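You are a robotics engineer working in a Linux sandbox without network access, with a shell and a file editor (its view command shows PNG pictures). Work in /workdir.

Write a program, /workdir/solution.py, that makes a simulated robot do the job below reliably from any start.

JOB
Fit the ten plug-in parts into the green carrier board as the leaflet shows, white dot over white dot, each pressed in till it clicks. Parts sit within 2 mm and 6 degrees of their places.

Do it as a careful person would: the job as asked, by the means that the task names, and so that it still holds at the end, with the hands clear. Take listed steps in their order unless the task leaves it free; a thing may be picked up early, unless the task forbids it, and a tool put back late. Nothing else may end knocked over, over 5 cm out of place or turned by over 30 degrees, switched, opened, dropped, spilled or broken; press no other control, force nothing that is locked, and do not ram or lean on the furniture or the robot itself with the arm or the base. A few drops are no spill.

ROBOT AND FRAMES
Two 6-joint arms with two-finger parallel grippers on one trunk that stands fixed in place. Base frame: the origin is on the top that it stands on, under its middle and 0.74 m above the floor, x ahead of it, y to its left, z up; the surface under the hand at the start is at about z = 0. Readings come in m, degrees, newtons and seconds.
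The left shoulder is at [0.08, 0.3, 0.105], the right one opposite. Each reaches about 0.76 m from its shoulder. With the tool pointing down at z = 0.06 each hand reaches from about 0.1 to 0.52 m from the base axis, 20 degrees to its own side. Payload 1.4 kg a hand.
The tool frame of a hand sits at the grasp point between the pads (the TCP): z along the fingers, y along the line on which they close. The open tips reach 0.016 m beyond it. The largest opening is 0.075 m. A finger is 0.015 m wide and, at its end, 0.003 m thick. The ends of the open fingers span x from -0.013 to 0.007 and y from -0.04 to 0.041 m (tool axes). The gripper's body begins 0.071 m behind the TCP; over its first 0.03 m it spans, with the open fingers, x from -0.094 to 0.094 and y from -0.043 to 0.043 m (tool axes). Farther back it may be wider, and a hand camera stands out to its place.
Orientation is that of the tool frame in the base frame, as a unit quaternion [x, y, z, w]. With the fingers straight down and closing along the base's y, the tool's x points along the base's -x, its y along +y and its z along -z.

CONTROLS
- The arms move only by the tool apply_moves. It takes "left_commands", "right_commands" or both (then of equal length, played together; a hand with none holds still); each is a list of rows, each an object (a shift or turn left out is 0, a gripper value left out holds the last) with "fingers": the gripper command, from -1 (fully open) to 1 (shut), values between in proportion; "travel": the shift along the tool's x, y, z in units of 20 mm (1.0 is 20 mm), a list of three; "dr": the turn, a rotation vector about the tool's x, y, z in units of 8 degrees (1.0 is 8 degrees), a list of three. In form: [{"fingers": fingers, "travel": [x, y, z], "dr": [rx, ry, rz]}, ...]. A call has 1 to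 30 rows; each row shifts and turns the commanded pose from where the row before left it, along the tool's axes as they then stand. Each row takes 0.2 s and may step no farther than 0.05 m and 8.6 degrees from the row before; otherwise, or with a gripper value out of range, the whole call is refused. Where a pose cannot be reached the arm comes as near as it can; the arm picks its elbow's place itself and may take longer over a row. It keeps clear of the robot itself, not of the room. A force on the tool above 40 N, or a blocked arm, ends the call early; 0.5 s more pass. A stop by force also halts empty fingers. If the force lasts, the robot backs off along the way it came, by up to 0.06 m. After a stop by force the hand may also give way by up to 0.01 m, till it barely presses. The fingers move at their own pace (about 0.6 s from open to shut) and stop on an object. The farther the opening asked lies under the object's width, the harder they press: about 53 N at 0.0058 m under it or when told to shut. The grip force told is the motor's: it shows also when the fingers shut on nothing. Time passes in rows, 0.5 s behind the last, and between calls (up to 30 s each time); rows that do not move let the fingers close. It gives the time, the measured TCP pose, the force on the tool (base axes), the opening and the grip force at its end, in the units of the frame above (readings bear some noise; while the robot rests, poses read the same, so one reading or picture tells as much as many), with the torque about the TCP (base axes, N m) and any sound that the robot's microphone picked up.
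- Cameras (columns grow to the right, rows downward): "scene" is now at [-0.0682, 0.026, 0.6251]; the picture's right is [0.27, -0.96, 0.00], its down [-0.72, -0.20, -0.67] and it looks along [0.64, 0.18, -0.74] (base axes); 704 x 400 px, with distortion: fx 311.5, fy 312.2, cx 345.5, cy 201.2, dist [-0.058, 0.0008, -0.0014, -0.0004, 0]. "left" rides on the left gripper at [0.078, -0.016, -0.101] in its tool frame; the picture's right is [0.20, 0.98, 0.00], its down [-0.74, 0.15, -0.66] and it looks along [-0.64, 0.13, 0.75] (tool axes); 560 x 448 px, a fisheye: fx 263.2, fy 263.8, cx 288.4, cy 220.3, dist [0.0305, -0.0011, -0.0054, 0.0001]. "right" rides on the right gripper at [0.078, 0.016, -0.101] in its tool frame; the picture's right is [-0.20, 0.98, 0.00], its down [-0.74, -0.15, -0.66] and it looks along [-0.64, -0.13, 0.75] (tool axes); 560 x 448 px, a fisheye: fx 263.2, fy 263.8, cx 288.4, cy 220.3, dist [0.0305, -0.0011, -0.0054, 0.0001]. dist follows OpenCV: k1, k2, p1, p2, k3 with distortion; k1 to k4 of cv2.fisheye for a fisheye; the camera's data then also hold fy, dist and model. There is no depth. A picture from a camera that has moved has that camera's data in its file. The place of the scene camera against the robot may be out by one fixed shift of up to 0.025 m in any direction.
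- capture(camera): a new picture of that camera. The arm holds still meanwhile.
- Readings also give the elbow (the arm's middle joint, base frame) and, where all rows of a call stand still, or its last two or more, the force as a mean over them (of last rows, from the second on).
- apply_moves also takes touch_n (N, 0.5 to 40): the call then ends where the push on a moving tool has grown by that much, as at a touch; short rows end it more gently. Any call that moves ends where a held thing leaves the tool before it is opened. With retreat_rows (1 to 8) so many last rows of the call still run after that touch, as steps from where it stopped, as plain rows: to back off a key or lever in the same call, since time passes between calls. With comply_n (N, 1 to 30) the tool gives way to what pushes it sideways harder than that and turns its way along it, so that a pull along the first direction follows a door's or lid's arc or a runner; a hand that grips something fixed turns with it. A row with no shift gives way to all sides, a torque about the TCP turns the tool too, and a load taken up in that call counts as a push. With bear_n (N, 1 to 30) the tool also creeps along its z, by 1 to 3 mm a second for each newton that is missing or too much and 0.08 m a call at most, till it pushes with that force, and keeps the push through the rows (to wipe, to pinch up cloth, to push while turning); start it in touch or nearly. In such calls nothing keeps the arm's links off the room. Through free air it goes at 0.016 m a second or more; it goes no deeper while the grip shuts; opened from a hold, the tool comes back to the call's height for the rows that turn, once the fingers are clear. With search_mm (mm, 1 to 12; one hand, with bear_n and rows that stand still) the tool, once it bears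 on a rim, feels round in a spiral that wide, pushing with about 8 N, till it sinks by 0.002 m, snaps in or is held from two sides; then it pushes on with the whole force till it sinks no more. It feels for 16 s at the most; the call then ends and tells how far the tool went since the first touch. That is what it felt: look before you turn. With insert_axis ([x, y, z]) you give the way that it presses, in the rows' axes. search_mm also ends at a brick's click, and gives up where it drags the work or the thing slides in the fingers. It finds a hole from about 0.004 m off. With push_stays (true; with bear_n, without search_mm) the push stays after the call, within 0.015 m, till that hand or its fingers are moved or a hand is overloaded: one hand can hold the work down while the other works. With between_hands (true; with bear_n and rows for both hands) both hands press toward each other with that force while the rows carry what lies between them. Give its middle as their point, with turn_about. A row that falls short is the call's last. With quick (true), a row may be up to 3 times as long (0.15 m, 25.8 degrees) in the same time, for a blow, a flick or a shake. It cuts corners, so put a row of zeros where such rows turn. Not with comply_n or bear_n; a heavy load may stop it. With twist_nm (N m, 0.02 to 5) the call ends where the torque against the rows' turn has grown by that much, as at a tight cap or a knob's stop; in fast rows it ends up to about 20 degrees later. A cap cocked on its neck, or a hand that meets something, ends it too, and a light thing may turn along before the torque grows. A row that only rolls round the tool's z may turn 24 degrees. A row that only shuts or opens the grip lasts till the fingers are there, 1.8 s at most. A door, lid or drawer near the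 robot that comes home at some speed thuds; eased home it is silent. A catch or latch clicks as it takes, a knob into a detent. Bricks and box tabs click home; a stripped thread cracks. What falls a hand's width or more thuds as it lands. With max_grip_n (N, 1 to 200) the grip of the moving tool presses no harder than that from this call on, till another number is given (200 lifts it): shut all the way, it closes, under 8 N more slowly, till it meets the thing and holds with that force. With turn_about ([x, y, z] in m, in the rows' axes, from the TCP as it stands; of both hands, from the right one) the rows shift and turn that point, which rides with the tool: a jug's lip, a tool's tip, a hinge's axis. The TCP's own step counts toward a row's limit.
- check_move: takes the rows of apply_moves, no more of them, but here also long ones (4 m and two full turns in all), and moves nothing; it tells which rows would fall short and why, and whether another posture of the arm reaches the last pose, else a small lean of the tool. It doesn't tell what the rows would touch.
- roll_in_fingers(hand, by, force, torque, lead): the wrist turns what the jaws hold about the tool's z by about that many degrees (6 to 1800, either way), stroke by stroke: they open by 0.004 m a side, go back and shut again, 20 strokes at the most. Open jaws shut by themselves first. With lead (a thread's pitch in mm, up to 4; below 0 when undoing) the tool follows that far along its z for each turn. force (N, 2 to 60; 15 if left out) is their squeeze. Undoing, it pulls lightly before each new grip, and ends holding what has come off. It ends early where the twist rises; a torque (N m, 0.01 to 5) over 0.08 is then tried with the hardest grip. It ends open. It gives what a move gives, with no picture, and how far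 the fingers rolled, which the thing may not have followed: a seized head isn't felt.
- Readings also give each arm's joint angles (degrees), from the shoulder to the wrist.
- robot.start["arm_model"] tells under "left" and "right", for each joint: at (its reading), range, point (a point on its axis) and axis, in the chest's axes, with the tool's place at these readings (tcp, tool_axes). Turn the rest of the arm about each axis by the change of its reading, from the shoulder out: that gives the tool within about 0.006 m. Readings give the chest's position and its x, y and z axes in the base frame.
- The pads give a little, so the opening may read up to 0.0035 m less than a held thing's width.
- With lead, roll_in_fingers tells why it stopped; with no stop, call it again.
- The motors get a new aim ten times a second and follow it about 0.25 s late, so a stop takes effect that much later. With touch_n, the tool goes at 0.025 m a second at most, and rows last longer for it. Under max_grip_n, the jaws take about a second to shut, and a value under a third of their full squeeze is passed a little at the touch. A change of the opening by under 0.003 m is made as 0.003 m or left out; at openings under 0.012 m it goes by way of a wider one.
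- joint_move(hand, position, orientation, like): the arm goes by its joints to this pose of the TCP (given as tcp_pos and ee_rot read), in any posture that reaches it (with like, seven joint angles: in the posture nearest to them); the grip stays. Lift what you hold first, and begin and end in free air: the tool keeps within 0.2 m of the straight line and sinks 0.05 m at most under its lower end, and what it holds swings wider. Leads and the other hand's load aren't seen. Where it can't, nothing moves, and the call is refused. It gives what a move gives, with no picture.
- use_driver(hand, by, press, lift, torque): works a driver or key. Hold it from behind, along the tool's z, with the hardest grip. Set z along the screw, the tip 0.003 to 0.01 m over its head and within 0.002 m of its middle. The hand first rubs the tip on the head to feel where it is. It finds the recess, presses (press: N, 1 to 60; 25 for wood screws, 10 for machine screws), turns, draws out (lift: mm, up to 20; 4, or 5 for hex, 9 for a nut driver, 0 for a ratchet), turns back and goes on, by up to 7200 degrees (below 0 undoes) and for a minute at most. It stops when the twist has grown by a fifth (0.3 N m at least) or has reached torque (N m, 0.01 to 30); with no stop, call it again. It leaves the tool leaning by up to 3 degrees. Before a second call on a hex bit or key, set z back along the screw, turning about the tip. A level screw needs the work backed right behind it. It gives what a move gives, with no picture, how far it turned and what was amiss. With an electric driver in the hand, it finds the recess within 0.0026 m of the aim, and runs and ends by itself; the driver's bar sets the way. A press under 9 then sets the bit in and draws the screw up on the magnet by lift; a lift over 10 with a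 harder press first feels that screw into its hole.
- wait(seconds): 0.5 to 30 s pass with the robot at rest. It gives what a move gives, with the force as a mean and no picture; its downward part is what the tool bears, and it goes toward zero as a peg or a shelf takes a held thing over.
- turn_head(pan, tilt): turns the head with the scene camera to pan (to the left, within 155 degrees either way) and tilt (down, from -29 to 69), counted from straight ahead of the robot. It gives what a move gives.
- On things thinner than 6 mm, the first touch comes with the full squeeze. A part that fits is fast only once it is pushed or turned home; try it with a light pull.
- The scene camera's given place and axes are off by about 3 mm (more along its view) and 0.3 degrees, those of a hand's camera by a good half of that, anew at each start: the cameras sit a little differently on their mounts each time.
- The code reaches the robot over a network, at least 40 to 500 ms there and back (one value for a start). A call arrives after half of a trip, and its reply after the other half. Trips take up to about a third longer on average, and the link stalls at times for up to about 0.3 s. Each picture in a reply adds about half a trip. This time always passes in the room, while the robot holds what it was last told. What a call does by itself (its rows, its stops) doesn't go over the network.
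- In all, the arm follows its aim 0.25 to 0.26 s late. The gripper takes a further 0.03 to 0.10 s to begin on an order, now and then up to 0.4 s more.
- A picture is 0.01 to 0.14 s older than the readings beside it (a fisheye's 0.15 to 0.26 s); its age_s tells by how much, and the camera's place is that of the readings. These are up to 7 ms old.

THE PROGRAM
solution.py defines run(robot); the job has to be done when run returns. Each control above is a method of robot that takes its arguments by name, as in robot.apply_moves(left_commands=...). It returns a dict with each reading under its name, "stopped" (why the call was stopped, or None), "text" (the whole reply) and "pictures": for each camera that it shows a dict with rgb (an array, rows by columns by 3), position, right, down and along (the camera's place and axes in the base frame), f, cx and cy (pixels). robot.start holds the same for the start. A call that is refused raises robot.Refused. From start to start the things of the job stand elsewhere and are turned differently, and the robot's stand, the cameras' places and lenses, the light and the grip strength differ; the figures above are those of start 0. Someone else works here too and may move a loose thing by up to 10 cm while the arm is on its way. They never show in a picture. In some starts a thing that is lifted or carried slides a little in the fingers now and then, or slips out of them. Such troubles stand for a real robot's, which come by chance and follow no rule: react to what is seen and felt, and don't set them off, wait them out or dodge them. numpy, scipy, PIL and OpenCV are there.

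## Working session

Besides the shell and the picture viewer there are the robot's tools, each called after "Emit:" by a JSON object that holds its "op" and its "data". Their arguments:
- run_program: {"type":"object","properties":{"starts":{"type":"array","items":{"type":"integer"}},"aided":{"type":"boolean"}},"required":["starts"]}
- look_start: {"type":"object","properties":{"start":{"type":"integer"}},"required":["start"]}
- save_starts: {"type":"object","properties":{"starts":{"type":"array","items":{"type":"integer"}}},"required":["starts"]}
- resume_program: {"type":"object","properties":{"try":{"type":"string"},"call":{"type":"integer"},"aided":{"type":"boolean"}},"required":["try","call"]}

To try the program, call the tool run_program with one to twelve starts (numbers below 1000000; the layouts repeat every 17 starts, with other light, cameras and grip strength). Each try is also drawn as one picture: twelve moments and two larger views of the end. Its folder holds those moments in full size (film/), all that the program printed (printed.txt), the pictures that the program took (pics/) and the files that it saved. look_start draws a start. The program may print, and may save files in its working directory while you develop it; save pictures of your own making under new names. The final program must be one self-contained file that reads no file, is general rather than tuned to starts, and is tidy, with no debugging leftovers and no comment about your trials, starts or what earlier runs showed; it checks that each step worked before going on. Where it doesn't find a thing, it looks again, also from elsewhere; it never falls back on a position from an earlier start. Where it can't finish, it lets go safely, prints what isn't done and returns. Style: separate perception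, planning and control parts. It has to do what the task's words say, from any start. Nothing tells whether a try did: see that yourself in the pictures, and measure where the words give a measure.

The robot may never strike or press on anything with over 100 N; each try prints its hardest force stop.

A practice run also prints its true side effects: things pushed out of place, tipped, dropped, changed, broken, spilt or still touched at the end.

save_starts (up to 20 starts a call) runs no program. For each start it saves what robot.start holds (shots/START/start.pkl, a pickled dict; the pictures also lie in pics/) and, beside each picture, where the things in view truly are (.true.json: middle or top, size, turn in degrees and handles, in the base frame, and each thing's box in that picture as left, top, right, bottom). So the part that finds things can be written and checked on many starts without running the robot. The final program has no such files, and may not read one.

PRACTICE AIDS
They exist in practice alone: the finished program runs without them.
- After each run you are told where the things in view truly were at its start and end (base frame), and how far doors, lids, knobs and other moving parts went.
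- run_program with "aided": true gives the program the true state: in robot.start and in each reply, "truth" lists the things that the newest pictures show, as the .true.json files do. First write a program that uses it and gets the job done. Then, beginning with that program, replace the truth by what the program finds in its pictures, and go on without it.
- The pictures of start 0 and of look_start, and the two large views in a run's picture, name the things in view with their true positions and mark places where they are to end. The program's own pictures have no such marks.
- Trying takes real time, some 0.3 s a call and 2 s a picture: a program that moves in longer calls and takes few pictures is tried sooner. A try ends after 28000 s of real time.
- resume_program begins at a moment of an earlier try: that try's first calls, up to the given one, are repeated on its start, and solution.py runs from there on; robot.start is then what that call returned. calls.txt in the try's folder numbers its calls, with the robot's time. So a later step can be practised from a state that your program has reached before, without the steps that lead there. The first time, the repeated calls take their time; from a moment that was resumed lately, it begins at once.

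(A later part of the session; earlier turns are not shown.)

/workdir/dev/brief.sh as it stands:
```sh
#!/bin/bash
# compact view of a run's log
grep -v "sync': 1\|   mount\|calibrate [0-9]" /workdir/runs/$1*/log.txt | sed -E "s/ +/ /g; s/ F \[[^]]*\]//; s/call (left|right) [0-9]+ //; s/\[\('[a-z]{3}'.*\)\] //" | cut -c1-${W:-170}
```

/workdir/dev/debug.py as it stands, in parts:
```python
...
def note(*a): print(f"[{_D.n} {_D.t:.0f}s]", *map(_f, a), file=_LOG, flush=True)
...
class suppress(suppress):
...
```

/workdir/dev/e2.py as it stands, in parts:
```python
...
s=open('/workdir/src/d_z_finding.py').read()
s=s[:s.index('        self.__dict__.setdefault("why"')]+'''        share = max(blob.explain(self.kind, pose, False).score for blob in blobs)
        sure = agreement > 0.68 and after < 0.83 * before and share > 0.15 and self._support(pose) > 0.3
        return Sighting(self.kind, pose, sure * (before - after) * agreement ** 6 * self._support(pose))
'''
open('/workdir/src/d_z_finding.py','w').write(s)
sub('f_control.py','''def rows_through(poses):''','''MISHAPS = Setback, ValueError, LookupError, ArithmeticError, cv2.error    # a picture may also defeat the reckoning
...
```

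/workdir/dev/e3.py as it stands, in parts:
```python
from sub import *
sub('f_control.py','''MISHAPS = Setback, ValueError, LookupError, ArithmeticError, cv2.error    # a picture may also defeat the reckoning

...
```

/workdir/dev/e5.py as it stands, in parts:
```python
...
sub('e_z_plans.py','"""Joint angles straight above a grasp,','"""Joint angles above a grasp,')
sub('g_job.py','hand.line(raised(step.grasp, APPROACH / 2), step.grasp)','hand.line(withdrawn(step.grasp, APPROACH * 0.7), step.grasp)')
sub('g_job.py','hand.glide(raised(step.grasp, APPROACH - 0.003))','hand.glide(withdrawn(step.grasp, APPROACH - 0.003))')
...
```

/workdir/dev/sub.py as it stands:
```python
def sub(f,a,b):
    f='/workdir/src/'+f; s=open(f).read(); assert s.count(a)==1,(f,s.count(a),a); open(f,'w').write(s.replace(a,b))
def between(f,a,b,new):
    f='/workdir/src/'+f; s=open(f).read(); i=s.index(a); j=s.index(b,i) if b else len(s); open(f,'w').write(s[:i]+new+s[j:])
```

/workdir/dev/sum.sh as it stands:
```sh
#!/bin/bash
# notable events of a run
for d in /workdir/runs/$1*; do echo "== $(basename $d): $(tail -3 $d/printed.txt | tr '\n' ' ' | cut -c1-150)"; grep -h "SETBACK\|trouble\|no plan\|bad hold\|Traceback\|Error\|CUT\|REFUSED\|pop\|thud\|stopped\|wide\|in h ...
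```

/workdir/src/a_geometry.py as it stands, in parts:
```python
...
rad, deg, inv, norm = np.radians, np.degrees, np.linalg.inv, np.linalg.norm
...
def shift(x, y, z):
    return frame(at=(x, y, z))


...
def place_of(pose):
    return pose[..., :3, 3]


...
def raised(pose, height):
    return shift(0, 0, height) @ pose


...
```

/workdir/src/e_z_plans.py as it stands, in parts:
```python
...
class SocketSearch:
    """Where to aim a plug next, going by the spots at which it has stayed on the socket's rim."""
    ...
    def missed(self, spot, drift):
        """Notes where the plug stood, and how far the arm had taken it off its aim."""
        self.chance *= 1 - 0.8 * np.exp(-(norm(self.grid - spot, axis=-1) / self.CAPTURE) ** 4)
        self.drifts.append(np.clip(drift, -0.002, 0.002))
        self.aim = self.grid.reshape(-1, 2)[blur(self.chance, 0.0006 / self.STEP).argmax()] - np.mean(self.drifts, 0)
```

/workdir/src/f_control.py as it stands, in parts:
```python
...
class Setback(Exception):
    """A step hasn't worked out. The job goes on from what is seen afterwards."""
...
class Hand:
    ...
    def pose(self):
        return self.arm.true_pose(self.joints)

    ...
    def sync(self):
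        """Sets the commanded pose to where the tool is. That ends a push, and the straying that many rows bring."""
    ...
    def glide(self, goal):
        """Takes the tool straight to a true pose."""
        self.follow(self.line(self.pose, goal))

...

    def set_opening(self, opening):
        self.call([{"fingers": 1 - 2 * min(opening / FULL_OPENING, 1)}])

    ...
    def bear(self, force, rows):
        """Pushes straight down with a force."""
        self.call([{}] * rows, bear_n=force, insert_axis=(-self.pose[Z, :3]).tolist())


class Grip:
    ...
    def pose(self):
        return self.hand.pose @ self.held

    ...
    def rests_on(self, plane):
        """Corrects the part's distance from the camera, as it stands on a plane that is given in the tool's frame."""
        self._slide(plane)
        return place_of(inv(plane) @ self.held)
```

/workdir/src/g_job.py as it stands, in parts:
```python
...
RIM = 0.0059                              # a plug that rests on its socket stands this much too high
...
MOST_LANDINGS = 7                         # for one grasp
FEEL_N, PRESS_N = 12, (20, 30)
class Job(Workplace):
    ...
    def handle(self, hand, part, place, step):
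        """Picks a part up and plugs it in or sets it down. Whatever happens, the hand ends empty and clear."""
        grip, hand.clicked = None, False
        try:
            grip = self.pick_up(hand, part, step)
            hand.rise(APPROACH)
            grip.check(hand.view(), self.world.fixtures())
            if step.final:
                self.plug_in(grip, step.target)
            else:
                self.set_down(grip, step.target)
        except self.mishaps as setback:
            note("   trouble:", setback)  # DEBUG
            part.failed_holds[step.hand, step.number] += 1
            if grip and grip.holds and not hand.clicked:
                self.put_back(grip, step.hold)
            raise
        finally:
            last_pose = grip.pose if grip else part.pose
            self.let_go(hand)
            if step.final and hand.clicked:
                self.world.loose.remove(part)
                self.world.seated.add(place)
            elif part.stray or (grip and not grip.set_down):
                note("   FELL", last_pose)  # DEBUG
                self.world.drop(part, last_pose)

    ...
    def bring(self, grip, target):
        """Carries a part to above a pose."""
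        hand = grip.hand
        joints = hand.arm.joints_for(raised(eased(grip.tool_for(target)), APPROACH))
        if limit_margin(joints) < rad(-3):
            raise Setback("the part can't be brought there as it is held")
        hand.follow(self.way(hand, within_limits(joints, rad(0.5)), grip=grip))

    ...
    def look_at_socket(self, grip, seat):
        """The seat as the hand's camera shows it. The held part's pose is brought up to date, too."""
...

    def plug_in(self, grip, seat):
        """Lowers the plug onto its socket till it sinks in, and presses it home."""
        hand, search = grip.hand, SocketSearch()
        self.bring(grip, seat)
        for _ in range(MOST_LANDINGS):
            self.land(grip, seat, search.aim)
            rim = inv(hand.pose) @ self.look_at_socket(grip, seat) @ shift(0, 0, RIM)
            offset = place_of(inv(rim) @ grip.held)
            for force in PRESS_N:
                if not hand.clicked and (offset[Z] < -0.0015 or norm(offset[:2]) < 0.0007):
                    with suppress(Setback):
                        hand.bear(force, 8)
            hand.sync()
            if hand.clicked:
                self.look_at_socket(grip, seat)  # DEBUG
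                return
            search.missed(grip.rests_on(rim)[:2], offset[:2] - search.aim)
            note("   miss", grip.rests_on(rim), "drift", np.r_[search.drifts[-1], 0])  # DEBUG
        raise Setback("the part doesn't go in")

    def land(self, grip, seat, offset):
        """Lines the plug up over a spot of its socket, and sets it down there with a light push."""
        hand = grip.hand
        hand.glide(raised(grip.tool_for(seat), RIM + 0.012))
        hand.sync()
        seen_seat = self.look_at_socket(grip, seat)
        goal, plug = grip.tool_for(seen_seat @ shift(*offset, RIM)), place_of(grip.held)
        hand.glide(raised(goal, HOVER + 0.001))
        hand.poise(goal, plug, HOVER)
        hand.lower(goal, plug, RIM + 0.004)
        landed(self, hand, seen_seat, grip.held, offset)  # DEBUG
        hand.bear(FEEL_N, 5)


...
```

View /workdir/runs/038_start178/film.png

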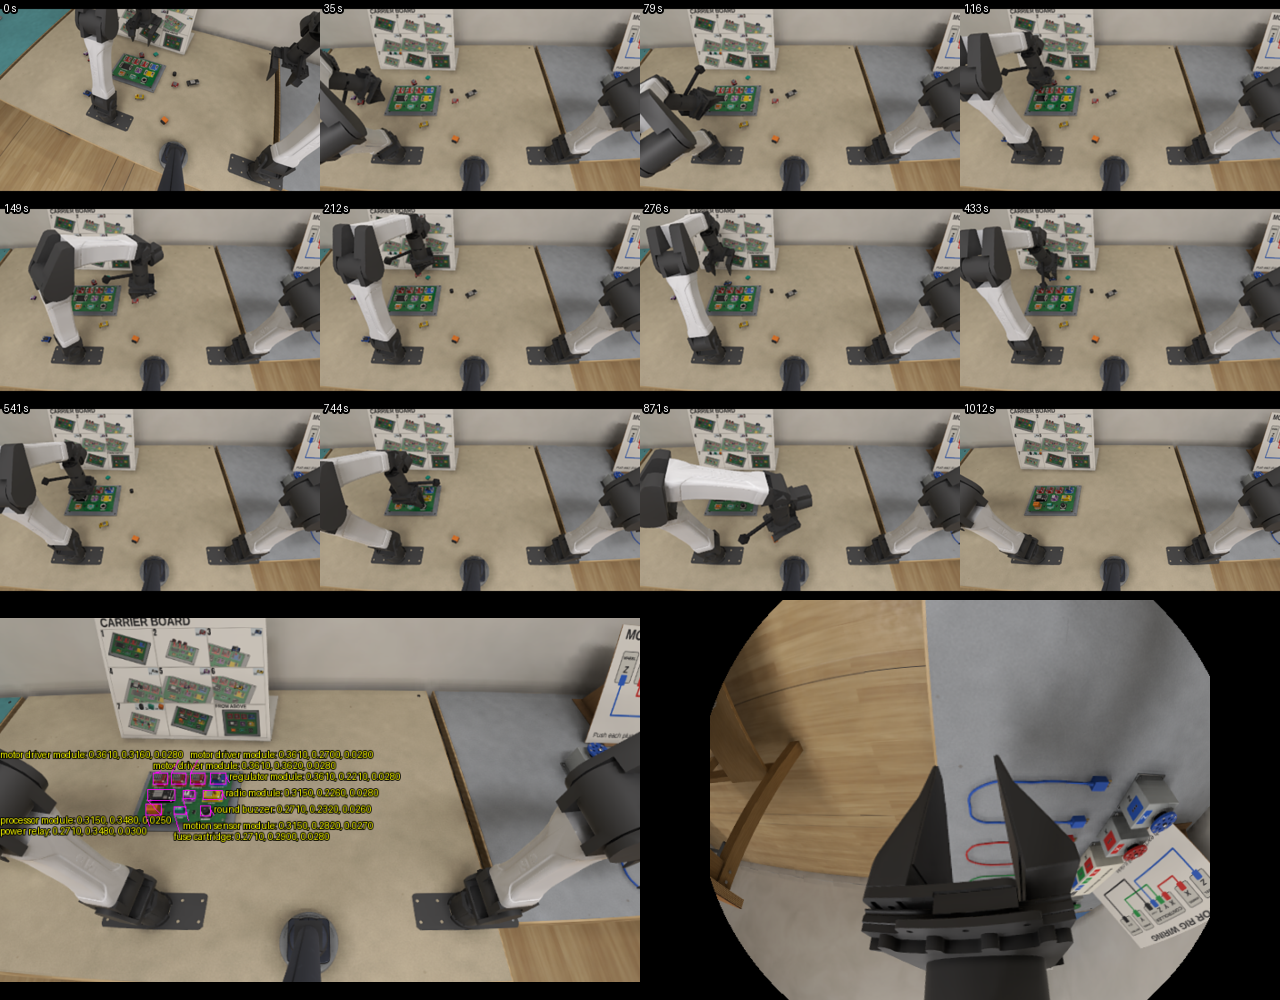

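Emit:
{"op": "run_program", "data": {"starts": [179,180,181,182,183,184,185,186], "aided": true}}

```text
start 179: the program ran to its end; ended at 927 s after 572 calls; force stops 0; side effects: none; picture: runs/039_start179/film.png
truly, at the start (base frame, m): motor driver module middle [0.221, -0.091, 0.011], turned -28.0 degrees; motor driver module middle [0.359, 0.269, 0.011], turned 36.0 degrees; motor driver module middle [0.387, -0.085, 0.011], turned 87.0 degrees; regulator module middle [0.446, 0.12, 0.01], turned 133.0 degrees; processor module middle [0.172, 0.069, 0.007], turned -127.0 degrees; motion sensor module middle [0.438, 0.254, 0.009], turned -14.0 degrees; radio module middle [0.198, -0.161, 0.01], turned 27.0 degrees; power relay middle [0.283, -0.137, 0.009], turned -93.0 degrees; fuse cartridge middle [0.451, 0.196, 0.005], turned 95.0 degrees; round buzzer middle [0.389, -0.151, 0.009], turned 37.0 degrees; leaflet middle [0.611, 0.09, 0.133], turned -90.0 degrees
truly, at the end (base frame, m): motor driver module middle [0.361, 0.07, 0.028], turned -90.0 degrees; motor driver module middle [0.361, 0.162, 0.028], turned -90.0 degrees; motor driver module middle [0.361, 0.116, 0.028], turned -90.0 degrees; regulator module middle [0.361, 0.021, 0.028], turned -90.0 degrees; processor module middle [0.315, 0.148, 0.025], turned -90.0 degrees; motion sensor module middle [0.315, 0.082, 0.027], turned -90.0 degrees; radio module middle [0.315, 0.026, 0.028], turned -90.0 degrees; power relay middle [0.271, 0.148, 0.03], turned -90.0 degrees; fuse cartridge middle [0.271, 0.09, 0.028], turned 90.0 degrees; round buzzer middle [0.271, 0.032, 0.026], turned -55.0 degrees
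All ten parts are fitted.
{' miss ': 6}
real 554 waiting 323 cpu 105 MB 329 calls 572 sim 927.1

start 180: the program ran to its end; ended at 1171 s after 622 calls; force stops 0; side effects: none; picture: runs/039_start180/film.png
truly, at the start (base frame, m): motor driver module middle [0.181, 0.077, 0.011], turned -55.0 degrees; motor driver module middle [0.303, 0.172, 0.011], turned -66.0 degrees; motor driver module middle [0.45, -0.176, 0.011], turned 142.0 degrees; regulator module middle [0.37, 0.18, 0.01], turned -175.0 degrees; processor module middle [0.299, -0.372, 0.007], turned -59.0 degrees; motion sensor module middle [0.438, -0.031, 0.009], turned -177.0 degrees; radio module middle [0.297, -0.206, 0.01], turned -143.0 degrees; power relay middle [0.379, -0.225, 0.009], turned -36.0 degrees; fuse cartridge middle [0.076, 0.141, 0.005], turned 16.0 degrees; round buzzer middle [0.096, -0.025, 0.009], turned -5.0 degrees; leaflet middle [0.608, 0.029, 0.133], turned -91.0 degrees
truly, at the end (base frame, m): motor driver module middle [0.361, 0.016, 0.028], turned -90.0 degrees; motor driver module middle [0.361, 0.062, 0.028], turned -90.0 degrees; motor driver module middle [0.361, -0.03, 0.028], turned -90.0 degrees; regulator module middle [0.361, -0.079, 0.028], turned -90.0 degrees; processor module middle [0.315, 0.048, 0.025], turned -90.0 degrees; motion sensor module middle [0.315, -0.018, 0.027], turned -90.0 degrees; radio module middle [0.315, -0.074, 0.028], turned -90.0 degrees; power relay middle [0.271, 0.048, 0.03], turned -90.0 degrees; fuse cartridge middle [0.271, -0.01, 0.028], turned -90.0 degrees; round buzzer middle [0.271, -0.068, 0.026], turned -164.0 degrees
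All ten parts are fitted.
{' miss ': 5}
real 659 waiting 383 cpu 135 MB 325 calls 622 sim 1170.7

start 181: the program ran to its end; ended at 942 s after 560 calls; force stops 0; side effects: none; picture: runs/039_start181/film.png
truly, at the start (base frame, m): motor driver module middle [0.16, 0.248, 0.011], turned 167.0 degrees; motor driver module middle [0.359, -0.07, 0.011], turned 149.0 degrees; regulator module middle [0.106, 0.19, 0.01], turned -162.0 degrees; processor module middle [0.274, -0.131, 0.007], turned 21.0 degrees; motion sensor module middle [0.258, 0.297, 0.009], turned -131.0 degrees; radio module middle [0.135, -0.16, 0.01], turned 26.0 degrees; power relay middle [0.368, 0.274, 0.009], turned -78.0 degrees; fuse cartridge middle [0.4, 0.342, 0.005], turned -34.0 degrees; round buzzer middle [0.353, -0.167, 0.009], turned -136.0 degrees; leaflet middle [0.529, 0.057, 0.133], turned -95.0 degrees
truly, at the end (base frame, m): motor driver module middle [0.311, 0.162, 0.028], turned -90.0 degrees; motor driver module middle [0.311, 0.07, 0.028], turned -90.0 degrees; motor driver module middle [0.311, 0.116, 0.028], turned -90.0 degrees; regulator module middle [0.311, 0.021, 0.028], turned -90.0 degrees; processor module middle [0.265, 0.148, 0.025], turned -90.0 degrees; motion sensor module middle [0.265, 0.082, 0.027], turned -90.0 degrees; radio module middle [0.265, 0.026, 0.028], turned -90.0 degrees; power relay middle [0.221, 0.148, 0.03], turned -90.0 degrees; fuse cartridge middle [0.221, 0.09, 0.028], turned -89.0 degrees; round buzzer middle [0.221, 0.032, 0.026], turned -166.0 degrees
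All ten parts are fitted.
{' miss ': 3}
real 525 waiting 316 cpu 95 MB 323 calls 560 sim 941.5

start 182: the program ran to its end; ended at 1074 s after 544 calls; force stops 0; side effects: none; picture: runs/039_start182/film.png
truly, at the start (base frame, m): motor driver module middle [0.165, -0.133, 0.011], turned 42.0 degrees; motor driver module middle [0.459, -0.119, 0.011], turned 161.0 degrees; motor driver module middle [0.169, -0.016, 0.011], turned -81.0 degrees; regulator module middle [0.45, 0.242, 0.01], turned -129.0 degrees; processor module middle [0.295, -0.361, 0.007], turned 6.0 degrees; motion sensor module middle [0.105, 0.034, 0.009], turned -28.0 degrees; radio module middle [0.188, 0.078, 0.01], turned 115.0 degrees; power relay middle [0.148, -0.225, 0.009], turned -34.0 degrees; fuse cartridge middle [0.325, 0.093, 0.005], turned -115.0 degrees; round buzzer middle [0.299, -0.245, 0.009], turned 61.0 degrees; leaflet middle [0.596, -0.039, 0.133], turned -88.0 degrees
truly, at the end (base frame, m): motor driver module middle [0.361, -0.08, 0.028], turned -90.0 degrees; motor driver module middle [0.361, 0.012, 0.028], turned -90.0 degrees; motor driver module middle [0.361, -0.034, 0.028], turned -90.0 degrees; regulator module middle [0.361, -0.129, 0.028], turned -91.0 degrees; processor module middle [0.315, -0.002, 0.025], turned -90.0 degrees; motion sensor module middle [0.315, -0.068, 0.027], turned -90.0 degrees; radio module middle [0.315, -0.124, 0.028], turned -90.0 degrees; power relay middle [0.271, -0.002, 0.03], turned -90.0 degrees; fuse cartridge middle [0.271, -0.06, 0.028], turned 90.0 degrees; round buzzer middle [0.271, -0.118, 0.026], turned 179.0 degrees
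All ten parts are fitted.
{' miss ': 2, '40 N': 1}
real 598 waiting 351 cpu 114 MB 328 calls 544 sim 1073.3

start 183: the program ran to its end; ended at 919 s after 545 calls; force stops 1, the hardest at 40 N; side effects: none; picture: runs/039_start183/film.png
truly, at the start (base frame, m): motor driver module middle [0.183, 0.09, 0.011], turned 87.0 degrees; motor driver module middle [0.337, 0.396, 0.011], turned 83.0 degrees; motor driver module middle [0.337, -0.082, 0.011], turned 106.0 degrees; regulator module middle [0.229, 0.392, 0.01], turned -48.0 degrees; processor module middle [0.461, 0.091, 0.007], turned 139.0 degrees; motion sensor module middle [0.243, 0.291, 0.009], turned 69.0 degrees; radio module middle [0.446, -0.067, 0.01], turned -139.0 degrees; power relay middle [0.308, 0.272, 0.009], turned 90.0 degrees; fuse cartridge middle [0.173, 0.207, 0.005], turned 36.0 degrees; round buzzer middle [0.376, -0.159, 0.009], turned -177.0 degrees; leaflet middle [0.615, 0.143, 0.133], turned -89.0 degrees
truly, at the end (base frame, m): motor driver module middle [0.361, 0.166, 0.028], turned -90.0 degrees; motor driver module middle [0.361, 0.212, 0.028], turned -90.0 degrees; motor driver module middle [0.361, 0.12, 0.028], turned -90.0 degrees; regulator module middle [0.361, 0.071, 0.028], turned -90.0 degrees; processor module middle [0.315, 0.198, 0.025], turned -90.0 degrees; motion sensor module middle [0.315, 0.132, 0.027], turned -90.0 degrees; radio module middle [0.315, 0.076, 0.028], turned -90.0 degrees; power relay middle [0.271, 0.198, 0.03], turned 90.0 degrees; fuse cartridge middle [0.271, 0.14, 0.028], turned 89.0 degrees; round buzzer middle [0.271, 0.082, 0.026], turned -116.0 degrees
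All ten parts are fitted.
{' miss ': 3, '40 N': 1}
real 559 waiting 321 cpu 109 MB 323 calls 545 sim 918.9

start 184: the program ran to its end; ended at 1022 s after 606 calls; force stops 0; side effects: none; picture: runs/039_start184/film.png
truly, at the start (base frame, m): motor driver module middle [0.479, 0.135, 0.011], turned -23.0 degrees; motor driver module middle [0.365, 0.292, 0.011], turned -27.0 degrees; motor driver module middle [0.243, -0.244, 0.011], turned 74.0 degrees; regulator module middle [0.47, 0.209, 0.01], turned -19.0 degrees; processor module middle [0.408, -0.13, 0.007], turned 40.0 degrees; motion sensor module middle [0.431, 0.059, 0.009], turned 155.0 degrees; radio module middle [0.298, -0.109, 0.01], turned 99.0 degrees; power relay middle [0.167, 0.016, 0.009], turned -125.0 degrees; fuse cartridge middle [0.264, 0.314, 0.005], turned -133.0 degrees; round buzzer middle [0.391, -0.192, 0.009], turned 137.0 degrees; leaflet middle [0.617, 0.062, 0.133], turned -89.0 degrees
truly, at the end (base frame, m): motor driver module middle [0.361, 0.162, 0.028], turned -90.0 degrees; motor driver module middle [0.361, 0.116, 0.028], turned -90.0 degrees; motor driver module middle [0.361, 0.07, 0.028], turned -90.0 degrees; regulator module middle [0.361, 0.021, 0.028], turned -90.0 degrees; processor module middle [0.315, 0.148, 0.025], turned -90.0 degrees; motion sensor module middle [0.315, 0.082, 0.027], turned -90.0 degrees; radio module middle [0.315, 0.026, 0.028], turned -90.0 degrees; power relay middle [0.271, 0.148, 0.03], turned 89.0 degrees; fuse cartridge middle [0.271, 0.09, 0.028], turned -90.0 degrees; round buzzer middle [0.271, 0.032, 0.026], turned -73.0 degrees
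All ten parts are fitted.
{'SETBACK': 1, ' miss ': 2, '40 N': 1}
real 584 waiting 348 cpu 107 MB 324 calls 606 sim 1021.5

start 185: the program ran to its end; ended at 1108 s after 594 calls; force stops 0; side effects: none; picture: runs/039_start185/film.png
truly, at the start (base frame, m): motor driver module middle [0.373, 0.151, 0.011], turned -126.0 degrees; motor driver module middle [0.178, 0.192, 0.011], turned 121.0 degrees; motor driver module middle [0.418, -0.226, 0.011], turned 111.0 degrees; regulator module middle [0.34, 0.315, 0.01], turned -137.0 degrees; processor module middle [0.222, -0.142, 0.007], turned 84.0 degrees; motion sensor module middle [0.475, 0.013, 0.009], turned -29.0 degrees; radio module middle [0.174, 0.014, 0.01], turned -78.0 degrees; power relay middle [0.443, -0.114, 0.009], turned -23.0 degrees; fuse cartridge middle [0.462, 0.232, 0.005], turned -24.0 degrees; round buzzer middle [0.194, -0.053, 0.009], turned 62.0 degrees; leaflet middle [0.611, -0.01, 0.133], turned -90.0 degrees
truly, at the end (base frame, m): motor driver module middle [0.361, 0.062, 0.028], turned -90.0 degrees; motor driver module middle [0.361, -0.03, 0.028], turned -90.0 degrees; motor driver module middle [0.361, 0.016, 0.028], turned -90.0 degrees; regulator module middle [0.361, -0.079, 0.028], turned -90.0 degrees; processor module middle [0.315, 0.048, 0.025], turned -90.0 degrees; motion sensor module middle [0.315, -0.018, 0.027], turned -90.0 degrees; radio module middle [0.315, -0.074, 0.028], turned -90.0 degrees; power relay middle [0.271, 0.048, 0.03], turned -90.0 degrees; fuse cartridge middle [0.271, -0.01, 0.028], turned -90.0 degrees; round buzzer middle [0.271, -0.068, 0.026], turned -147.0 degrees
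All ten parts are fitted.
{'SETBACK': 1, ' miss ': 3}
real 633 waiting 368 cpu 125 MB 323 calls 594 sim 1107.5

start 186: the program ran to its end; ended at 1009 s after 565 calls; force stops 0; side effects: none; picture: runs/039_start186/film.png
truly, at the start (base frame, m): motor driver module middle [0.438, 0.311, 0.011], turned 48.0 degrees; motor driver module middle [0.465, 0.243, 0.011], turned 140.0 degrees; motor driver module middle [0.244, -0.13, 0.011], turned -21.0 degrees; regulator module middle [0.323, 0.415, 0.01], turned -80.0 degrees; processor module middle [0.253, -0.243, 0.007], turned -153.0 degrees; motion sensor module middle [0.198, 0.221, 0.009], turned -74.0 degrees; radio module middle [0.449, -0.121, 0.01], turned -90.0 degrees; power relay middle [0.157, 0.027, 0.009], turned 102.0 degrees; fuse cartridge middle [0.423, -0.003, 0.005], turned 111.0 degrees; round buzzer middle [0.37, -0.074, 0.009], turned 125.0 degrees; leaflet middle [0.611, 0.09, 0.133], turned -90.0 degrees
truly, at the end (base frame, m): motor driver module middle [0.361, 0.116, 0.028], turned -90.0 degrees; motor driver module middle [0.361, 0.162, 0.028], turned -90.0 degrees; motor driver module middle [0.361, 0.07, 0.028], turned -90.0 degrees; regulator module middle [0.361, 0.021, 0.028], turned -90.0 degrees; processor module middle [0.315, 0.148, 0.025], turned -90.0 degrees; motion sensor module middle [0.315, 0.082, 0.027], turned -90.0 degrees; radio module middle [0.315, 0.026, 0.028], turned -90.0 degrees; power relay middle [0.271, 0.148, 0.03], turned 90.0 degrees; fuse cartridge middle [0.271, 0.09, 0.028], turned 89.0 degrees; round buzzer middle [0.271, 0.032, 0.026], turned 95.0 degrees
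All ten parts are fitted.
{' miss ': 1, '40 N': 1}
real 594 waiting 334 cpu 120 MB 333 calls 565 sim 1009.0
```

```bash
cd /workdir; ls tmp | grep -i leaf; ls runs/001*/pics | head -20; W=170 N=8 dev/sum.sh 039 | cut -c1-170
```

```text
== 039_start179: All ten parts are fitted. {' miss ': 6} real 554 waiting 323 cpu 105 MB 329 calls 572 sim 927.1 
== 039_start180: All ten parts are fitted. {' miss ': 5} real 659 waiting 383 cpu 135 MB 325 calls 622 sim 1170.7 
[460 881s] call right 0 {'sync': 1} [270. -70. 43.9] w 16.60 heard: pop
== 039_start181: All ten parts are fitted. {' miss ': 3} real 525 waiting 316 cpu 95 MB 323 calls 560 sim 941.5 
== 039_start182: All ten parts are fitted. {' miss ': 2, '40 N': 1} real 598 waiting 351 cpu 114 MB 328 calls 544 sim 1073.3 
== 039_start183: All ten parts are fitted. {' miss ': 3, '40 N': 1} real 559 waiting 321 cpu 109 MB 323 calls 545 sim 918.9 
[177 294s] call left 8 {'bear_n': 30} [361.8 69.8 37.4] w 20.90 heard: snap | stopped in row 3 (left hand): the force on the tool passed its limit at 40 N (the readings a
== 039_start184: All ten parts are fitted. {'SETBACK': 1, ' miss ': 2, '40 N': 1} real 584 waiting 348 cpu 107 MB 324 calls 606 sim 1021.5 
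[236 431s] SETBACK the part isn't where it was seen
== 039_start185: All ten parts are fitted. {'SETBACK': 1, ' miss ': 3} real 633 waiting 368 cpu 125 MB 323 calls 594 sim 1107.5 
[82 225s] SETBACK the part isn't where it was seen
[359 695s] wide 16.80
== 039_start186: All ten parts are fitted. {' miss ': 1, '40 N': 1} real 594 waiting 334 cpu 120 MB 333 calls 565 sim 1009.0 ls: cannot access 'runs/001*/pics': No such file or directory
```

```bash
cd /workdir; grep -n "" runs/039_start180/log.txt | sed -n '/\[44[0-9] /,/\[47[5-9] /p' | sed -E "s/ +/ /g" | cut -c1-200 | head -50; grep -l "pop" runs/0[23]*/log.txt; ls runs/039_start180 runs/039_start180/film; ls runs | head -3
```

```text
195:[441 858s] LANDED aimed [-0.08 0.46] by readings [ 1.7 -3.7 6. -3. -1. -0.8] F [-3.2, -1.7, 4.4] 8 [-3.2, 1.2, 4] [-3.6, 1.0, 4]
196:[442 860s] call right 5 {'bear_n': 12} [270.5 -69.6 43.4] F [0.5, -1.1, 13.5] w 16.60 
197:[443 860s] socket b 0.83 [-0.6 1.6 -1.5] same (0.85, 0, 0) OFF [1.4, -3.9, 6.4, -3.2, -1.0, -0.6]
198:[444 862s] call right 0 {'sync': 1} [269.9 -69.2 43.9] F [-3.1, -1.6, -2.5] w 16.60 
199:[444 862s] miss [ 1.3 -3.6 0. ] drift [ 1.5 -2. 0. ]
200:[446 865s] call right 0 {'sync': 1} [270.4 -69.2 43.9] F [-3.0, -1.3, -0.2] w 16.60 
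201:[447 865s] socket b 0.83 [-0.2 2. -0.7] same (0.88, 0, 0) OFF [1.2, -3.3, 5.5, -0.7, 0.3, -0.3]
202:[457 877s] LANDED aimed [-0.43 0.9 ] by readings [ 1. -3.5 5.4 -3.6 1. -0.9] F [-3.1, -2.4, 4.2] 8 [-3.6, 1.1, 5] [-3.5, 1.5, 5]
203:[458 879s] call right 5 {'bear_n': 12} [270.2 -70. 43.4] F [0.3, -0.7, 13.0] w 16.60 
204:[459 879s] socket b 0.84 [-0.2 1.8 -1.6] same (0.82, 0, 0) OFF [1.0, -3.7, 5.7, -3.8, 0.9, -1.1]
205:[460 881s] call right 0 {'sync': 1} [270. -70. 43.9] F [-2.0, -1.4, -0.5] w 16.60 heard: pop
206:[460 881s] miss [ 1. -3.7 0. ] drift [ 1.4 -2. 0. ]
207:[461 882s] call right 3 {} [270. -70.4 44.2] F [-3.3, -1.3, -9.5] w 16.60 heard: snap
208:[462 883s] call right 0 {'sync': 1} [269.9 -68.3 44. ] F [-1.3, -2.8, 1.1] w 16.60 
209:[463 883s] socket b 0.83 [-1.4 1. -1. ] same (0.8, 0, 0) OFF [1.3, -3.4, 6.0, -0.7, -0.3, -0.0]
210:[473 896s] LANDED aimed [-0.64 1.16] by readings [ 0.5 -2.9 6. -3.2 0.1 -1. ] F [-5.8, -4.7, 4.6] 8 [-2.7, 0.5, 3] [-3.1, 1.1, 4]
211:[474 898s] call right 5 {'bear_n': 12} [270.3 -69.8 43.8] F [-2.3, -2.2, 11.2] w 16.60 
212:[475 898s] socket b 0.83 [-0.5 1.8 -1.4] same (0.81, 0, 0) OFF [1.3, -3.7, 6.3, -3.6, -0.1, -0.8]
runs/032_start8/log.txt
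runs/039_start180/log.txt
runs/039_start180:
calls.txt
film
film.png
log.pkl
log.txt
pics
printed.txt
solution.py

runs/039_start180/film:
00_0s.png
01_63s.png
02_102s.png
03_145s.png
04_208s.png
05_273s.png
06_380s.png
07_481s.png
08_672s.png
09_926s.png
10_1029s.png
11_1171s.png
002_start1
003_start6
004_start6
```

```bash
cd /workdir; W=190 dev/brief.sh 039_start180 | awk -F'[][ ]' '$2>=410 && $2<=500' | head -50; grep -n -B6 -A6 pop runs/032_start8/log.txt | sed -E "s/ +/ /g" | cut -c1-200
```

```text
[410 820s] miss [ 0.6 -0.9 0. ] drift [0.3 0.2 0. ]
[413 822s] MOVED? (0.4, 0, 1) [(-0.3, 0.79, 5883), (-0.4, 0.76, 5889), (-0.3, 0.79, 5883), (-5.6, 0.42, 6987)]
[413 822s] socket b 0.83 [-0.3 2.1 -1. ] p 0.79 [ 0.3 -0.1 0.1] OFF [0.5, -0.5, 0.9, 0.2, -0.2, -0.4]
[423 835s] LANDED aimed [-0.13 0.09] by readings [ 0.4 -0.9 0.9 -2.6 2.3 -0.9] 8 [-0.8, 0.1, 8] [-0.6, 0.7, 9]
[424 837s] {'bear_n': 12} [269.4 -69.6 43.2] w 16.60 
[425 837s] socket b 0.84 [-0.7 1.2 -1.5] same (0.85, 0, 0) OFF [-0.1, -0.9, 0.8, -3.0, 2.3, -1.0]
[426 840s] {'bear_n': 20} [269. -69.2 43. ] w 16.60 
[427 843s] {'bear_n': 30} [267. -71. 38.2] w 16.60 
[428 844s] miss [ 1. -3.7 0. ] drift [ 0. -1. 0.]
[431 846s] socket b 0.83 [-0.3 2. -1.1] same (0.87, 0, 0) OFF [1.4, -3.6, 6.0, -0.6, -0.6, -0.1]
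[441 858s] LANDED aimed [-0.08 0.46] by readings [ 1.7 -3.7 6. -3. -1. -0.8] 8 [-3.2, 1.2, 4] [-3.6, 1.0, 4]
[442 860s] {'bear_n': 12} [270.5 -69.6 43.4] w 16.60 
[443 860s] socket b 0.83 [-0.6 1.6 -1.5] same (0.85, 0, 0) OFF [1.4, -3.9, 6.4, -3.2, -1.0, -0.6]
[444 862s] miss [ 1.3 -3.6 0. ] drift [ 1.5 -2. 0. ]
[447 865s] socket b 0.83 [-0.2 2. -0.7] same (0.88, 0, 0) OFF [1.2, -3.3, 5.5, -0.7, 0.3, -0.3]
[457 877s] LANDED aimed [-0.43 0.9 ] by readings [ 1. -3.5 5.4 -3.6 1. -0.9] 8 [-3.6, 1.1, 5] [-3.5, 1.5, 5]
[458 879s] {'bear_n': 12} [270.2 -70. 43.4] w 16.60 
[459 879s] socket b 0.84 [-0.2 1.8 -1.6] same (0.82, 0, 0) OFF [1.0, -3.7, 5.7, -3.8, 0.9, -1.1]
[460 881s] miss [ 1. -3.7 0. ] drift [ 1.4 -2. 0. ]
[461 882s] {} [270. -70.4 44.2] w 16.60 heard: snap
[463 883s] socket b 0.83 [-1.4 1. -1. ] same (0.8, 0, 0) OFF [1.3, -3.4, 6.0, -0.7, -0.3, -0.0]
[473 896s] LANDED aimed [-0.64 1.16] by readings [ 0.5 -2.9 6. -3.2 0.1 -1. ] 8 [-2.7, 0.5, 3] [-3.1, 1.1, 4]
[474 898s] {'bear_n': 12} [270.3 -69.8 43.8] w 16.60 
[475 898s] socket b 0.83 [-0.5 1.8 -1.4] same (0.81, 0, 0) OFF [1.3, -3.7, 6.3, -3.6, -0.1, -0.8]
[477 900s] socket b 0.84 [-0.4 1.7 -0.8] same (0.79, 0, 0) OFF [1.2, -3.7, 6.2, -3.6, -0.1, -0.8]
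[480 904s] ===== 7 relay [ 378.1 -225.4 9. ]
[480 904s] plan right 35.0 w 24.00 pitch 48 cant 0 [ 120. -120. 0.] y-120.0 up [0. 0. 1.]
[486 919s] seen exactly relay 0.92 [ 384.1 -213.9 9. ] y-36.5 whole | vs truth [-2. 1. 0.] yaw -0 tilt 90/90
[486 919s] plan right 35.0 w 24.00 pitch 48 cant 0 [ 120. -120. 0.] y-120.0 up [0. 0. 1.]
[491 929s] grasped w 23.00 N 52.00 off [ 1.1 1.5 -0.3 -0.1 -3. 0. ]
[493 930s] in hand p 0.83 [0.3 0.6 0.3] | vs truth [-2. 1. -1.] yaw -0 tilt 90/90
[497 945s] MOVED? (0.41, 0, 1) [(-0.5, 0.89, 2601), (-0.6, 0.89, 2603), (-0.5, 0.88, 2594), (-0.6, 0.89, 2609), (-0.5, 0.87, 2593)]
[497 945s] in hand p 0.87 [0.4 0.1 0.3] | vs truth [-1. -0. 3.] yaw 1 tilt 6/7
287-[617 1009s] FELL [333.3 296.8 84.4] y-151.8
288-[617 1009s] SETBACK dropped on purpose
289-[634 1050s] STRAY 4 views fuse [347.2 354.4 33.8] y-85.9 | vs truth [-1. -0. -1.] yaw 178 tilt 131/127
290-[634 1050s] ===== 8 fuse [339.6 353.8 27.2]
291-[634 1050s] plan left 13.11 w 22.00 pitch 41 cant 0 [325. 128.7 5. ] y-30.0 up [0. 1. 0.]
292-[643 1098s] grasped w 20.80 N 57.80 off [ 4.5 0.1 2.9 -0.1 -0.1 -0.1]
293:[644 1100s] call left 4 {} [329.2 353.1 71.5] F [0.8, -0.3, -3.1] w 20.80 heard: pop
294-[645 1100s] in hand p 0.52 [-0.9 -0.1 -0.7] | vs truth [-1. -1. -1.] yaw 180 tilt 131/131
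295-[648 1114s] call left 0 {'sync': 1} [322. 122.3 52.8] F [1.4, -0.8, -0.4] w 20.80 
296-[649 1114s] MOVED? (0.41, 0, 0) [(0.3, 0.67, 4133), (0.3, 0.67, 4137), (0.4, 0.68, 4129), (0.2, 0.63, 4159), (5.0, 0.6, 4226)]
297-[649 1114s] in hand p 0.68 [-0.3 0. -0.2] | vs truth [ 0. -2. 1.] yaw 180 tilt 90/90
298-[654 1119s] ===== 8 fuse [320. 120. 5.]
299-[654 1119s] plan left 18.0 w 22.00 pitch -36 cant 0 [320. 120. 0.] y90.0 up [0. 0. 1.]
```

```bash
cd /workdir; awk -F'[][ ]' '$2>=380 && $2<=414' runs/039_start180/log.txt | sed -E "s/ +/ /g" | cut -c1-200; sed -n '405,414p;426,431p;459,462p' runs/039_start180/calls.txt | cut -c1-260
```

```text
[380 756s] ===== 9 buzzer [160. -80. 8.6]
[380 756s] plan right 7.0 w 17.50 pitch 0 cant 0 final
[389 783s] seen exactly buzzer 0.96 [161.2 -81.2 0. ] y23.4 whole [('buz', 0.96, 23), ('buz', 0.957, -5), ('buz', 0.855, -162), ('buz', 0.845, 18), ('buz', 0.708, -71), ('buz', 0.687, 112)] | vs truth
[389 783s] plan right 7.0 w 17.50 pitch 0 cant 0 final
[395 792s] grasped w 16.60 N 52.30 off [ 0. 0.1 -0.2 0.1 -0.1 -0.1]
[397 793s] in hand p 0.88 [-0.4 -0. -0.2] | vs truth [-2. -1. -0.] yaw 7 tilt 0/0
[400 805s] call right 0 {'sync': 1} [268.2 -69.1 74.7] F [-2.7, -2.2, -0.6] w 16.60 
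[402 807s] call right 0 {'sync': 1} [268.3 -68.1 64.4] F [-1.1, -1.2, -0.3] w 16.60 
[403 807s] socket b 0.85 [-0.8 0.5 -0.8] same (0.57, 0, 0) OFF [0.9, -0.0, 20.3, -0.1, 0.1, -0.1]
[405 811s] LANDED aimed [0. 0.] by readings [ 0. 0.1 4.5 1. -1.1 0.2] F [-4.5, -2.7, 3.7] 1 [0.0, 0.2, -2] [0.0, 0.2, -2]
[406 813s] call right 5 {'bear_n': 12} [269.8 -67.6 47.6] F [2.4, 0.1, 12.5] w 16.60 
[407 813s] socket b 0.83 [-1.3 0.9 -1.4] same (0.53, 0, 0) OFF [0.3, 0.2, 4.1, 0.5, -1.5, 0.2]
[408 816s] call right 8 {'bear_n': 20} [269.8 -68. 43. ] F [2.7, -0.9, 20.4] w 16.60 
[409 819s] call right 8 {'bear_n': 30} [267.6 -69.8 38.3] F [2.7, -3.4, 28.8] w 16.60 
[410 820s] call right 0 {'sync': 1} [269.3 -68.6 43.5] F [-1.4, -1.3, 0.1] w 16.60 
[410 820s] miss [ 0.6 -0.9 0. ] drift [0.3 0.2 0. ]
[412 822s] call right 0 {'sync': 1} [270.6 -69. 43.6] F [-0.8, 0.3, 1.9] w 16.60 
[413 822s] MOVED? (0.4, 0, 1) [(-0.3, 0.79, 5883), (-0.4, 0.76, 5889), (-0.3, 0.79, 5883), (-5.6, 0.42, 6987)]
[413 822s] socket b 0.83 [-0.3 2.1 -1. ] p 0.79 [ 0.3 -0.1 0.1] OFF [0.5, -0.5, 0.9, 0.2, -0.2, -0.4]
405 811.0 s apply_moves
406 812.8 s apply_moves
407 813.1 s capture
408 816.3 s apply_moves
409 818.7 s apply_moves
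410 819.8 s joint_move
411 821.1 s apply_moves
412 822.2 s joint_move
413 822.5 s capture
414 824.8 s apply_moves
426 840.2 s apply_moves
427 842.6 s apply_moves
428 843.7 s joint_move
429 845.1 s apply_moves
430 846.1 s joint_move
431 846.4 s capture
459 879.0 s capture
460 880.9 s joint_move
461 882.3 s apply_moves
462 883.3 s joint_move
```

```bash
cd /workdir; cat > dev/stuck.py <<'E'
import re,sys,glob,numpy as np
for run in sys.argv[1:]:
  for f in sorted(glob.glob(f'/workdir/runs/{run}*/log.txt')):
    L=[re.sub(' +',' ',l) for l in open(f)]; last=None
    for l in L:
        if '=====' in l: kind=l.split('===== ')[1].split()[1]; k=0
        if 'socket b' in l: last=l
        if 'LANDED' in l:
            k+=1
            z=eval(last.split('OFF')[1])[2]
            if z<12: print(f.split('/')[-2],l.split()[0],kind,k,z)
E
python dev/stuck.py 02 03; for x in "032_start2 205 240" "031_start9 455 480" ; do set -- $x; awk -F'[][ ]' -v a=$2 -v b=$3 '$2>=a && $2<=b' runs/$1/log.txt | sed -E "s/ +/ /g" | cut -c1-170; done
```

```text
032_start7 [132 driver 3 10.7
033_start1 [63 driver 2 11.7
033_start10 [540 processor 2 11.1
037_start45 [269 regulator 2 11.7
039_start180 [423 buzzer 2 0.9
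039_start180 [441 buzzer 3 6.0
039_start180 [457 buzzer 4 5.5
039_start180 [473 buzzer 5 6.0
[206 371s] call left 0 {'sync': 1} [363.3 222.6 59.7] F [-2.0, 0.4, -2.2] w 20.90 
[207 371s] socket b 0.84 [1.5 0.8 1.9] same (0.89, 0, 0) OFF [-2.3, 2.2, 15.6, -1.1, 0.1, 0.4]
[217 380s] LANDED aimed [0. 0.] by readings [ 0.1 -0.2 0.4 -1.8 0.2 0.3] F [-5.7, 1.3, 2.8] 8 [-0.2, 1.3, 0] [-0.2, 1.0, 0]
[218 382s] call left 5 {'bear_n': 12} [361.5 220.2 44.2] F [2.5, 1.4, 12.2] w 20.90 
[219 382s] socket b 0.78 [2.1 1.2 0.7] same (0.89, 0, 0) OFF [-0.6, -0.5, 1.1, -1.6, 0.4, 0.4]
[220 384s] call left 8 {'bear_n': 20} [361.1 220. 43.5] F [0.0, 1.4, 20.2] w 20.90 
[221 386s] call left 8 {'bear_n': 30} [358.7 220.4 38.6] F [-1.4, 3.5, 29.4] w 20.90 
[222 387s] call left 0 {'sync': 1} [360.7 220.5 44.3] F [-3.3, 0.8, -0.2] w 20.90 
[222 387s] miss [2.4 0.3 0. ] drift [-0.6 -0.5 0. ]
[224 389s] call left 0 {'sync': 1} [358.8 223.6 52.8] F [0.7, 0.6, -0.1] w 20.90 
[225 389s] socket b 0.82 [1.1 0.6 1.2] same (0.86, 0, 0) OFF [0.0, -1.8, 14.6, -1.4, 0.2, 0.1]
[227 392s] LANDED aimed [0.3 0.24] by readings [ 0. 0.4 1.1 -1.4 0. -0.2] F [-7.7, 0.4, 4.5] 1 [0.3, -0.1, -2] [0.3, -0.1, -2]
[228 393s] call left 5 {'bear_n': 12} [361. 223.3 38.7] F [-0.7, 1.1, 13.5] w 20.90 
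[229 393s] socket b 0.78 [1.3 1.1 0.7] same (0.79, 0, 0) OFF [0.0, -0.2, 0.4, -1.3, 0.5, -0.1]
[230 396s] call left 8 {'bear_n': 20} [360.7 223.2 37.2] F [0.4, 2.3, 20.6] w 20.90 heard: snap
[231 397s] call left 0 {'sync': 1} [360.4 222.7 38.4] F [-2.9, -0.2, -2.0] w 20.90 
[232 397s] socket b 0.78 [2.2 0.7 1.2] same (0.76, 0, 1) OFF [0.0, -0.3, -0.5, -1.4, -0.3, -0.0]
[235 399s] ===== 4 processor [131.7 448.2 7. ]
[235 399s] plan left 6.0 w 26.00 pitch 0 cant 0 final
[455 743s] call left 0 {'sync': 1} [270.8 149.8 66.1] F [-1.0, -1.3, 0.9] w 16.80 
[456 743s] socket b 0.74 [-2.5 -1.5 1.7] same (0.65, 0, 0) OFF [1.8, 1.0, 16.5, 0.9, -0.2, 0.4]
[461 749s] LANDED aimed [0. 0.] by readings [-1.1 -1.2 0.4 -1.9 1.7 0. ] F [-3.6, 2.8, 3.8] 4 [-0.8, -0.8, -2] [0.0, -0.2, -1]
[462 751s] call left 5 {'bear_n': 12} [270.2 151.4 49.4] F [0.8, -1.1, 13.0] w 16.80 
[463 751s] socket b 0.69 [-1.7 -1.4 1. ] same (0.71, 0, 0) OFF [-1.3, -0.8, 1.4, -2.2, 2.2, 0.2]
[464 754s] call left 8 {'bear_n': 20} [270.2 151.2 48.8] F [0.7, -4.1, 21.5] w 16.80 
[465 756s] call left 8 {'bear_n': 30} [268.5 152.3 46.9] F [0.6, -4.4, 29.7] w 16.80 
[466 757s] call left 0 {'sync': 1} [269.1 151.8 50.3] F [0.7, -1.0, 1.0] w 16.80 
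[466 757s] miss [-3.8 -1.2 -0. ] drift [-1.3 -0.8 0. ]
[468 759s] call left 0 {'sync': 1} [270.9 148.4 59.3] F [-0.5, 0.5, -1.4] w 16.80 
[469 759s] socket b 0.72 [-1.8 -1.6 1.5] same (0.68, 0, 0) OFF [0.0, 0.3, 14.7, 0.6, 0.4, 0.7]
[471 762s] LANDED aimed [0.63 0.42] by readings [ 0.4 -0.4 0.4 -1.4 1.4 0. ] F [-2.4, 2.0, 4.7] 1 [-0.4, -0.2, -1] [-0.4, -0.2, -1]
[472 764s] call left 5 {'bear_n': 12} [270.8 147.2 44.2] F [0.3, -1.5, 12.0] w 16.80 
[473 764s] socket b 0.70 [-1.6 -1.7 0.6] same (0.68, 0, 0) OFF [0.7, -0.1, 1.2, -1.7, 1.7, 0.2]
[474 767s] call left 8 {'bear_n': 20} [271.1 146.8 43.1] F [0.5, -2.5, 21.0] w 16.80 heard: snap
[475 768s] call left 0 {'sync': 1} [270.4 147.5 44.7] F [-1.7, 2.1, -1.3] w 16.80 
[476 768s] socket b 0.71 [-2.1 -2.3 1.7] same (0.67, 0, 0) OFF [0.9, 0.1, 0.3, -1.4, 1.4, 0.2]
[479 771s] ===== 8 fuse [450. 196. 5.]
[479 771s] plan left 100.0 w 20.00 pitch 0 cant 0 [445. 311.3 5. ] y-150.0 up [0. 1. 0.]
```

```bash
cd /workdir/dev; python - <<'E'
from sub import *
between('g_job.py','    def plug_in(self, grip, seat):','    def land(self, grip, seat, offset):','''    def plug_in(self, grip, seat):
        """Lowers the plug onto its socket till it sinks in, and presses it home."""
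        hand, search = grip.hand, SocketSearch()
        self.bring(grip, seat)
        for _ in range(MOST_LANDINGS):
            self.land(grip, seat, search.aim)
            rim = self.look_at_socket(grip, seat) @ shift(0, 0, RIM)
            rim_in_hand, offset = inv(hand.pose) @ rim, place_of(inv(rim) @ grip.pose)
            self.press(hand, PRESS_N if offset[Z] < -0.0015 or norm(offset[:2]) < 0.0007 else [])
            sunk = place_of(inv(rim) @ grip.pose)[Z] < -0.6 * RIM
            if sunk and not hand.home and hand.is_held_down():    # the click may have gone unheard
                note("   FAST without a click")  # DEBUG
                self.press(hand, PRESS_N)
                hand.home = True
            if hand.home:
                self.look_at_socket(grip, seat)  # DEBUG
                return
            search.missed(grip.rests_on(rim_in_hand)[:2], offset[:2] - search.aim)
            note("   miss", grip.rests_on(rim_in_hand), "drift", np.r_[search.drifts[-1], 0])  # DEBUG
        raise Setback("the part doesn't go in")

    def press(self, hand, forces):
        """Presses ever harder till the plug clicks, and ends the push."""
        for force in forces:
            if not hand.home:
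                with suppress(Setback):
                    hand.bear(force, 8)
        hand.sync()

''')
import re
for f in ('f_control.py','g_job.py'):
    p='/workdir/src/'+f; s=open(p).read(); s=s.replace('.clicked','.home'); open(p,'w').write(s)
sub('f_control.py','''    def set_opening(self, opening):''','''    def is_held_down(self):
        """Pulls lightly upward, and tells whether what the fingers hold stays fast."""
        height = self.pose[Z, 3]
        self.glide(raised(self.pose, 0.015))
        self.sync()
        return self.pose[Z, 3] < height + 0.002

    def set_opening(self, opening):''')
E
grep -n "\.home\|clicked" ../src/*.py *.py | cut -c1-170; cat x_drops2.py
```

```text
../src/f_control.py:33:        self.home = self.calibrated = self.blind = self.parked = False
../src/f_control.py:38:        """Notes whether a plug has clicked home or has popped out again."""
../src/f_control.py:40:            self.home = sound != "pop"
../src/g_job.py:339:        grip, hand.home = None, False
../src/g_job.py:351:            if grip and grip.holds and not hand.home:
../src/g_job.py:357:            if step.final and hand.home:
../src/g_job.py:447:            if sunk and not hand.home and hand.is_held_down():    # the click may have gone unheard
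../src/g_job.py:450:                hand.home = True
../src/g_job.py:451:            if hand.home:
../src/g_job.py:461:            if not hand.home:
e40.py:208:        grip, hand.clicked = None, False
e40.py:220:            if grip and grip.holds and not hand.clicked:
e40.py:226:            if step.final and hand.clicked:
e40.py:281:sub(J,'''        hand.clicked = False
_bring = Job.bring
def _dropping(self, grip, target):
    hand, part = grip.hand, grip.part
    if not hasattr(self, 'rng'):
        s = self.robot.start
        self.rng = np.random.default_rng(int(abs(s['left_tcp_pos'][0]) * 1e4 + abs(s['right_tcp_pos'][2]) * 1e4 * 7) + _SEED)
        self.todo = dict(zip(self.rng.choice(10, _COUNT, replace=False).tolist(), self.rng.permutation(['board', 'board', 'table', 'socket'])))
        note('DROPS', list(self.todo.items()))
    rng, final = self.rng, target[Z, 3] > 0.017 and target[Z, Z] > 0.9
    how = self.todo.pop(len(self.world.seated), None) if final else None
    if how is None: return _bring(self, grip, target)
    if how == 'socket':
        _bring(self, grip, target)
        hand.glide(shift(*rng.uniform(-0.004, 0.004, 2), 0.015) @ grip.tool_for(target))
    else:
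        if how == 'board':
            at = carry(self.world.board, (rng.uniform(-0.11, 0.11), rng.uniform(-0.08, 0.08), 0.055))
            qs = hand.arm.joints_for(np.array([tool_at(at + (0, 0, 0.016), y, rad(rng.choice([-20, 0, 0, 20]))) for y in rng.uniform(-3.14, 3.14, 60)]))
        else:
            qs = hand.arm.joints_for(np.array([tool_at((*place_of(hand.pose)[:2] + rng.uniform(-0.03, 0.03, 2), 0.075), y, rad(rng.choice([-60, -45, 60, 70]))) for y in rng.uniform(-3.14, 3.14, 90)]))
        qs = qs[limit_margin(qs) > rad(3)]
        if not len(qs): return _bring(self, grip, target)
        c = self.room(hand, part).clearance(qs, 0.04); ok = np.flatnonzero((c.things > 0.015) & (c.robot > 0.03) & (c.table > 0.02))
        if not len(ok): return _bring(self, grip, target)
        hand.follow(self.way(hand, qs[ok[0]], grip=grip))
    hand.set_opening(hand.opening + 0.02); hand.rise(0.02); hand.close(); hand.view()
    t = _true(part.kind, place_of(hand.pose)); note('DROPPED', part.kind, how, t and (t['centre'], t['tilt']))
    raise Setback('dropped on purpose')
Job.bring = _dropping
_SEED, _COUNT, _D.most = 1, 4, 1800
```

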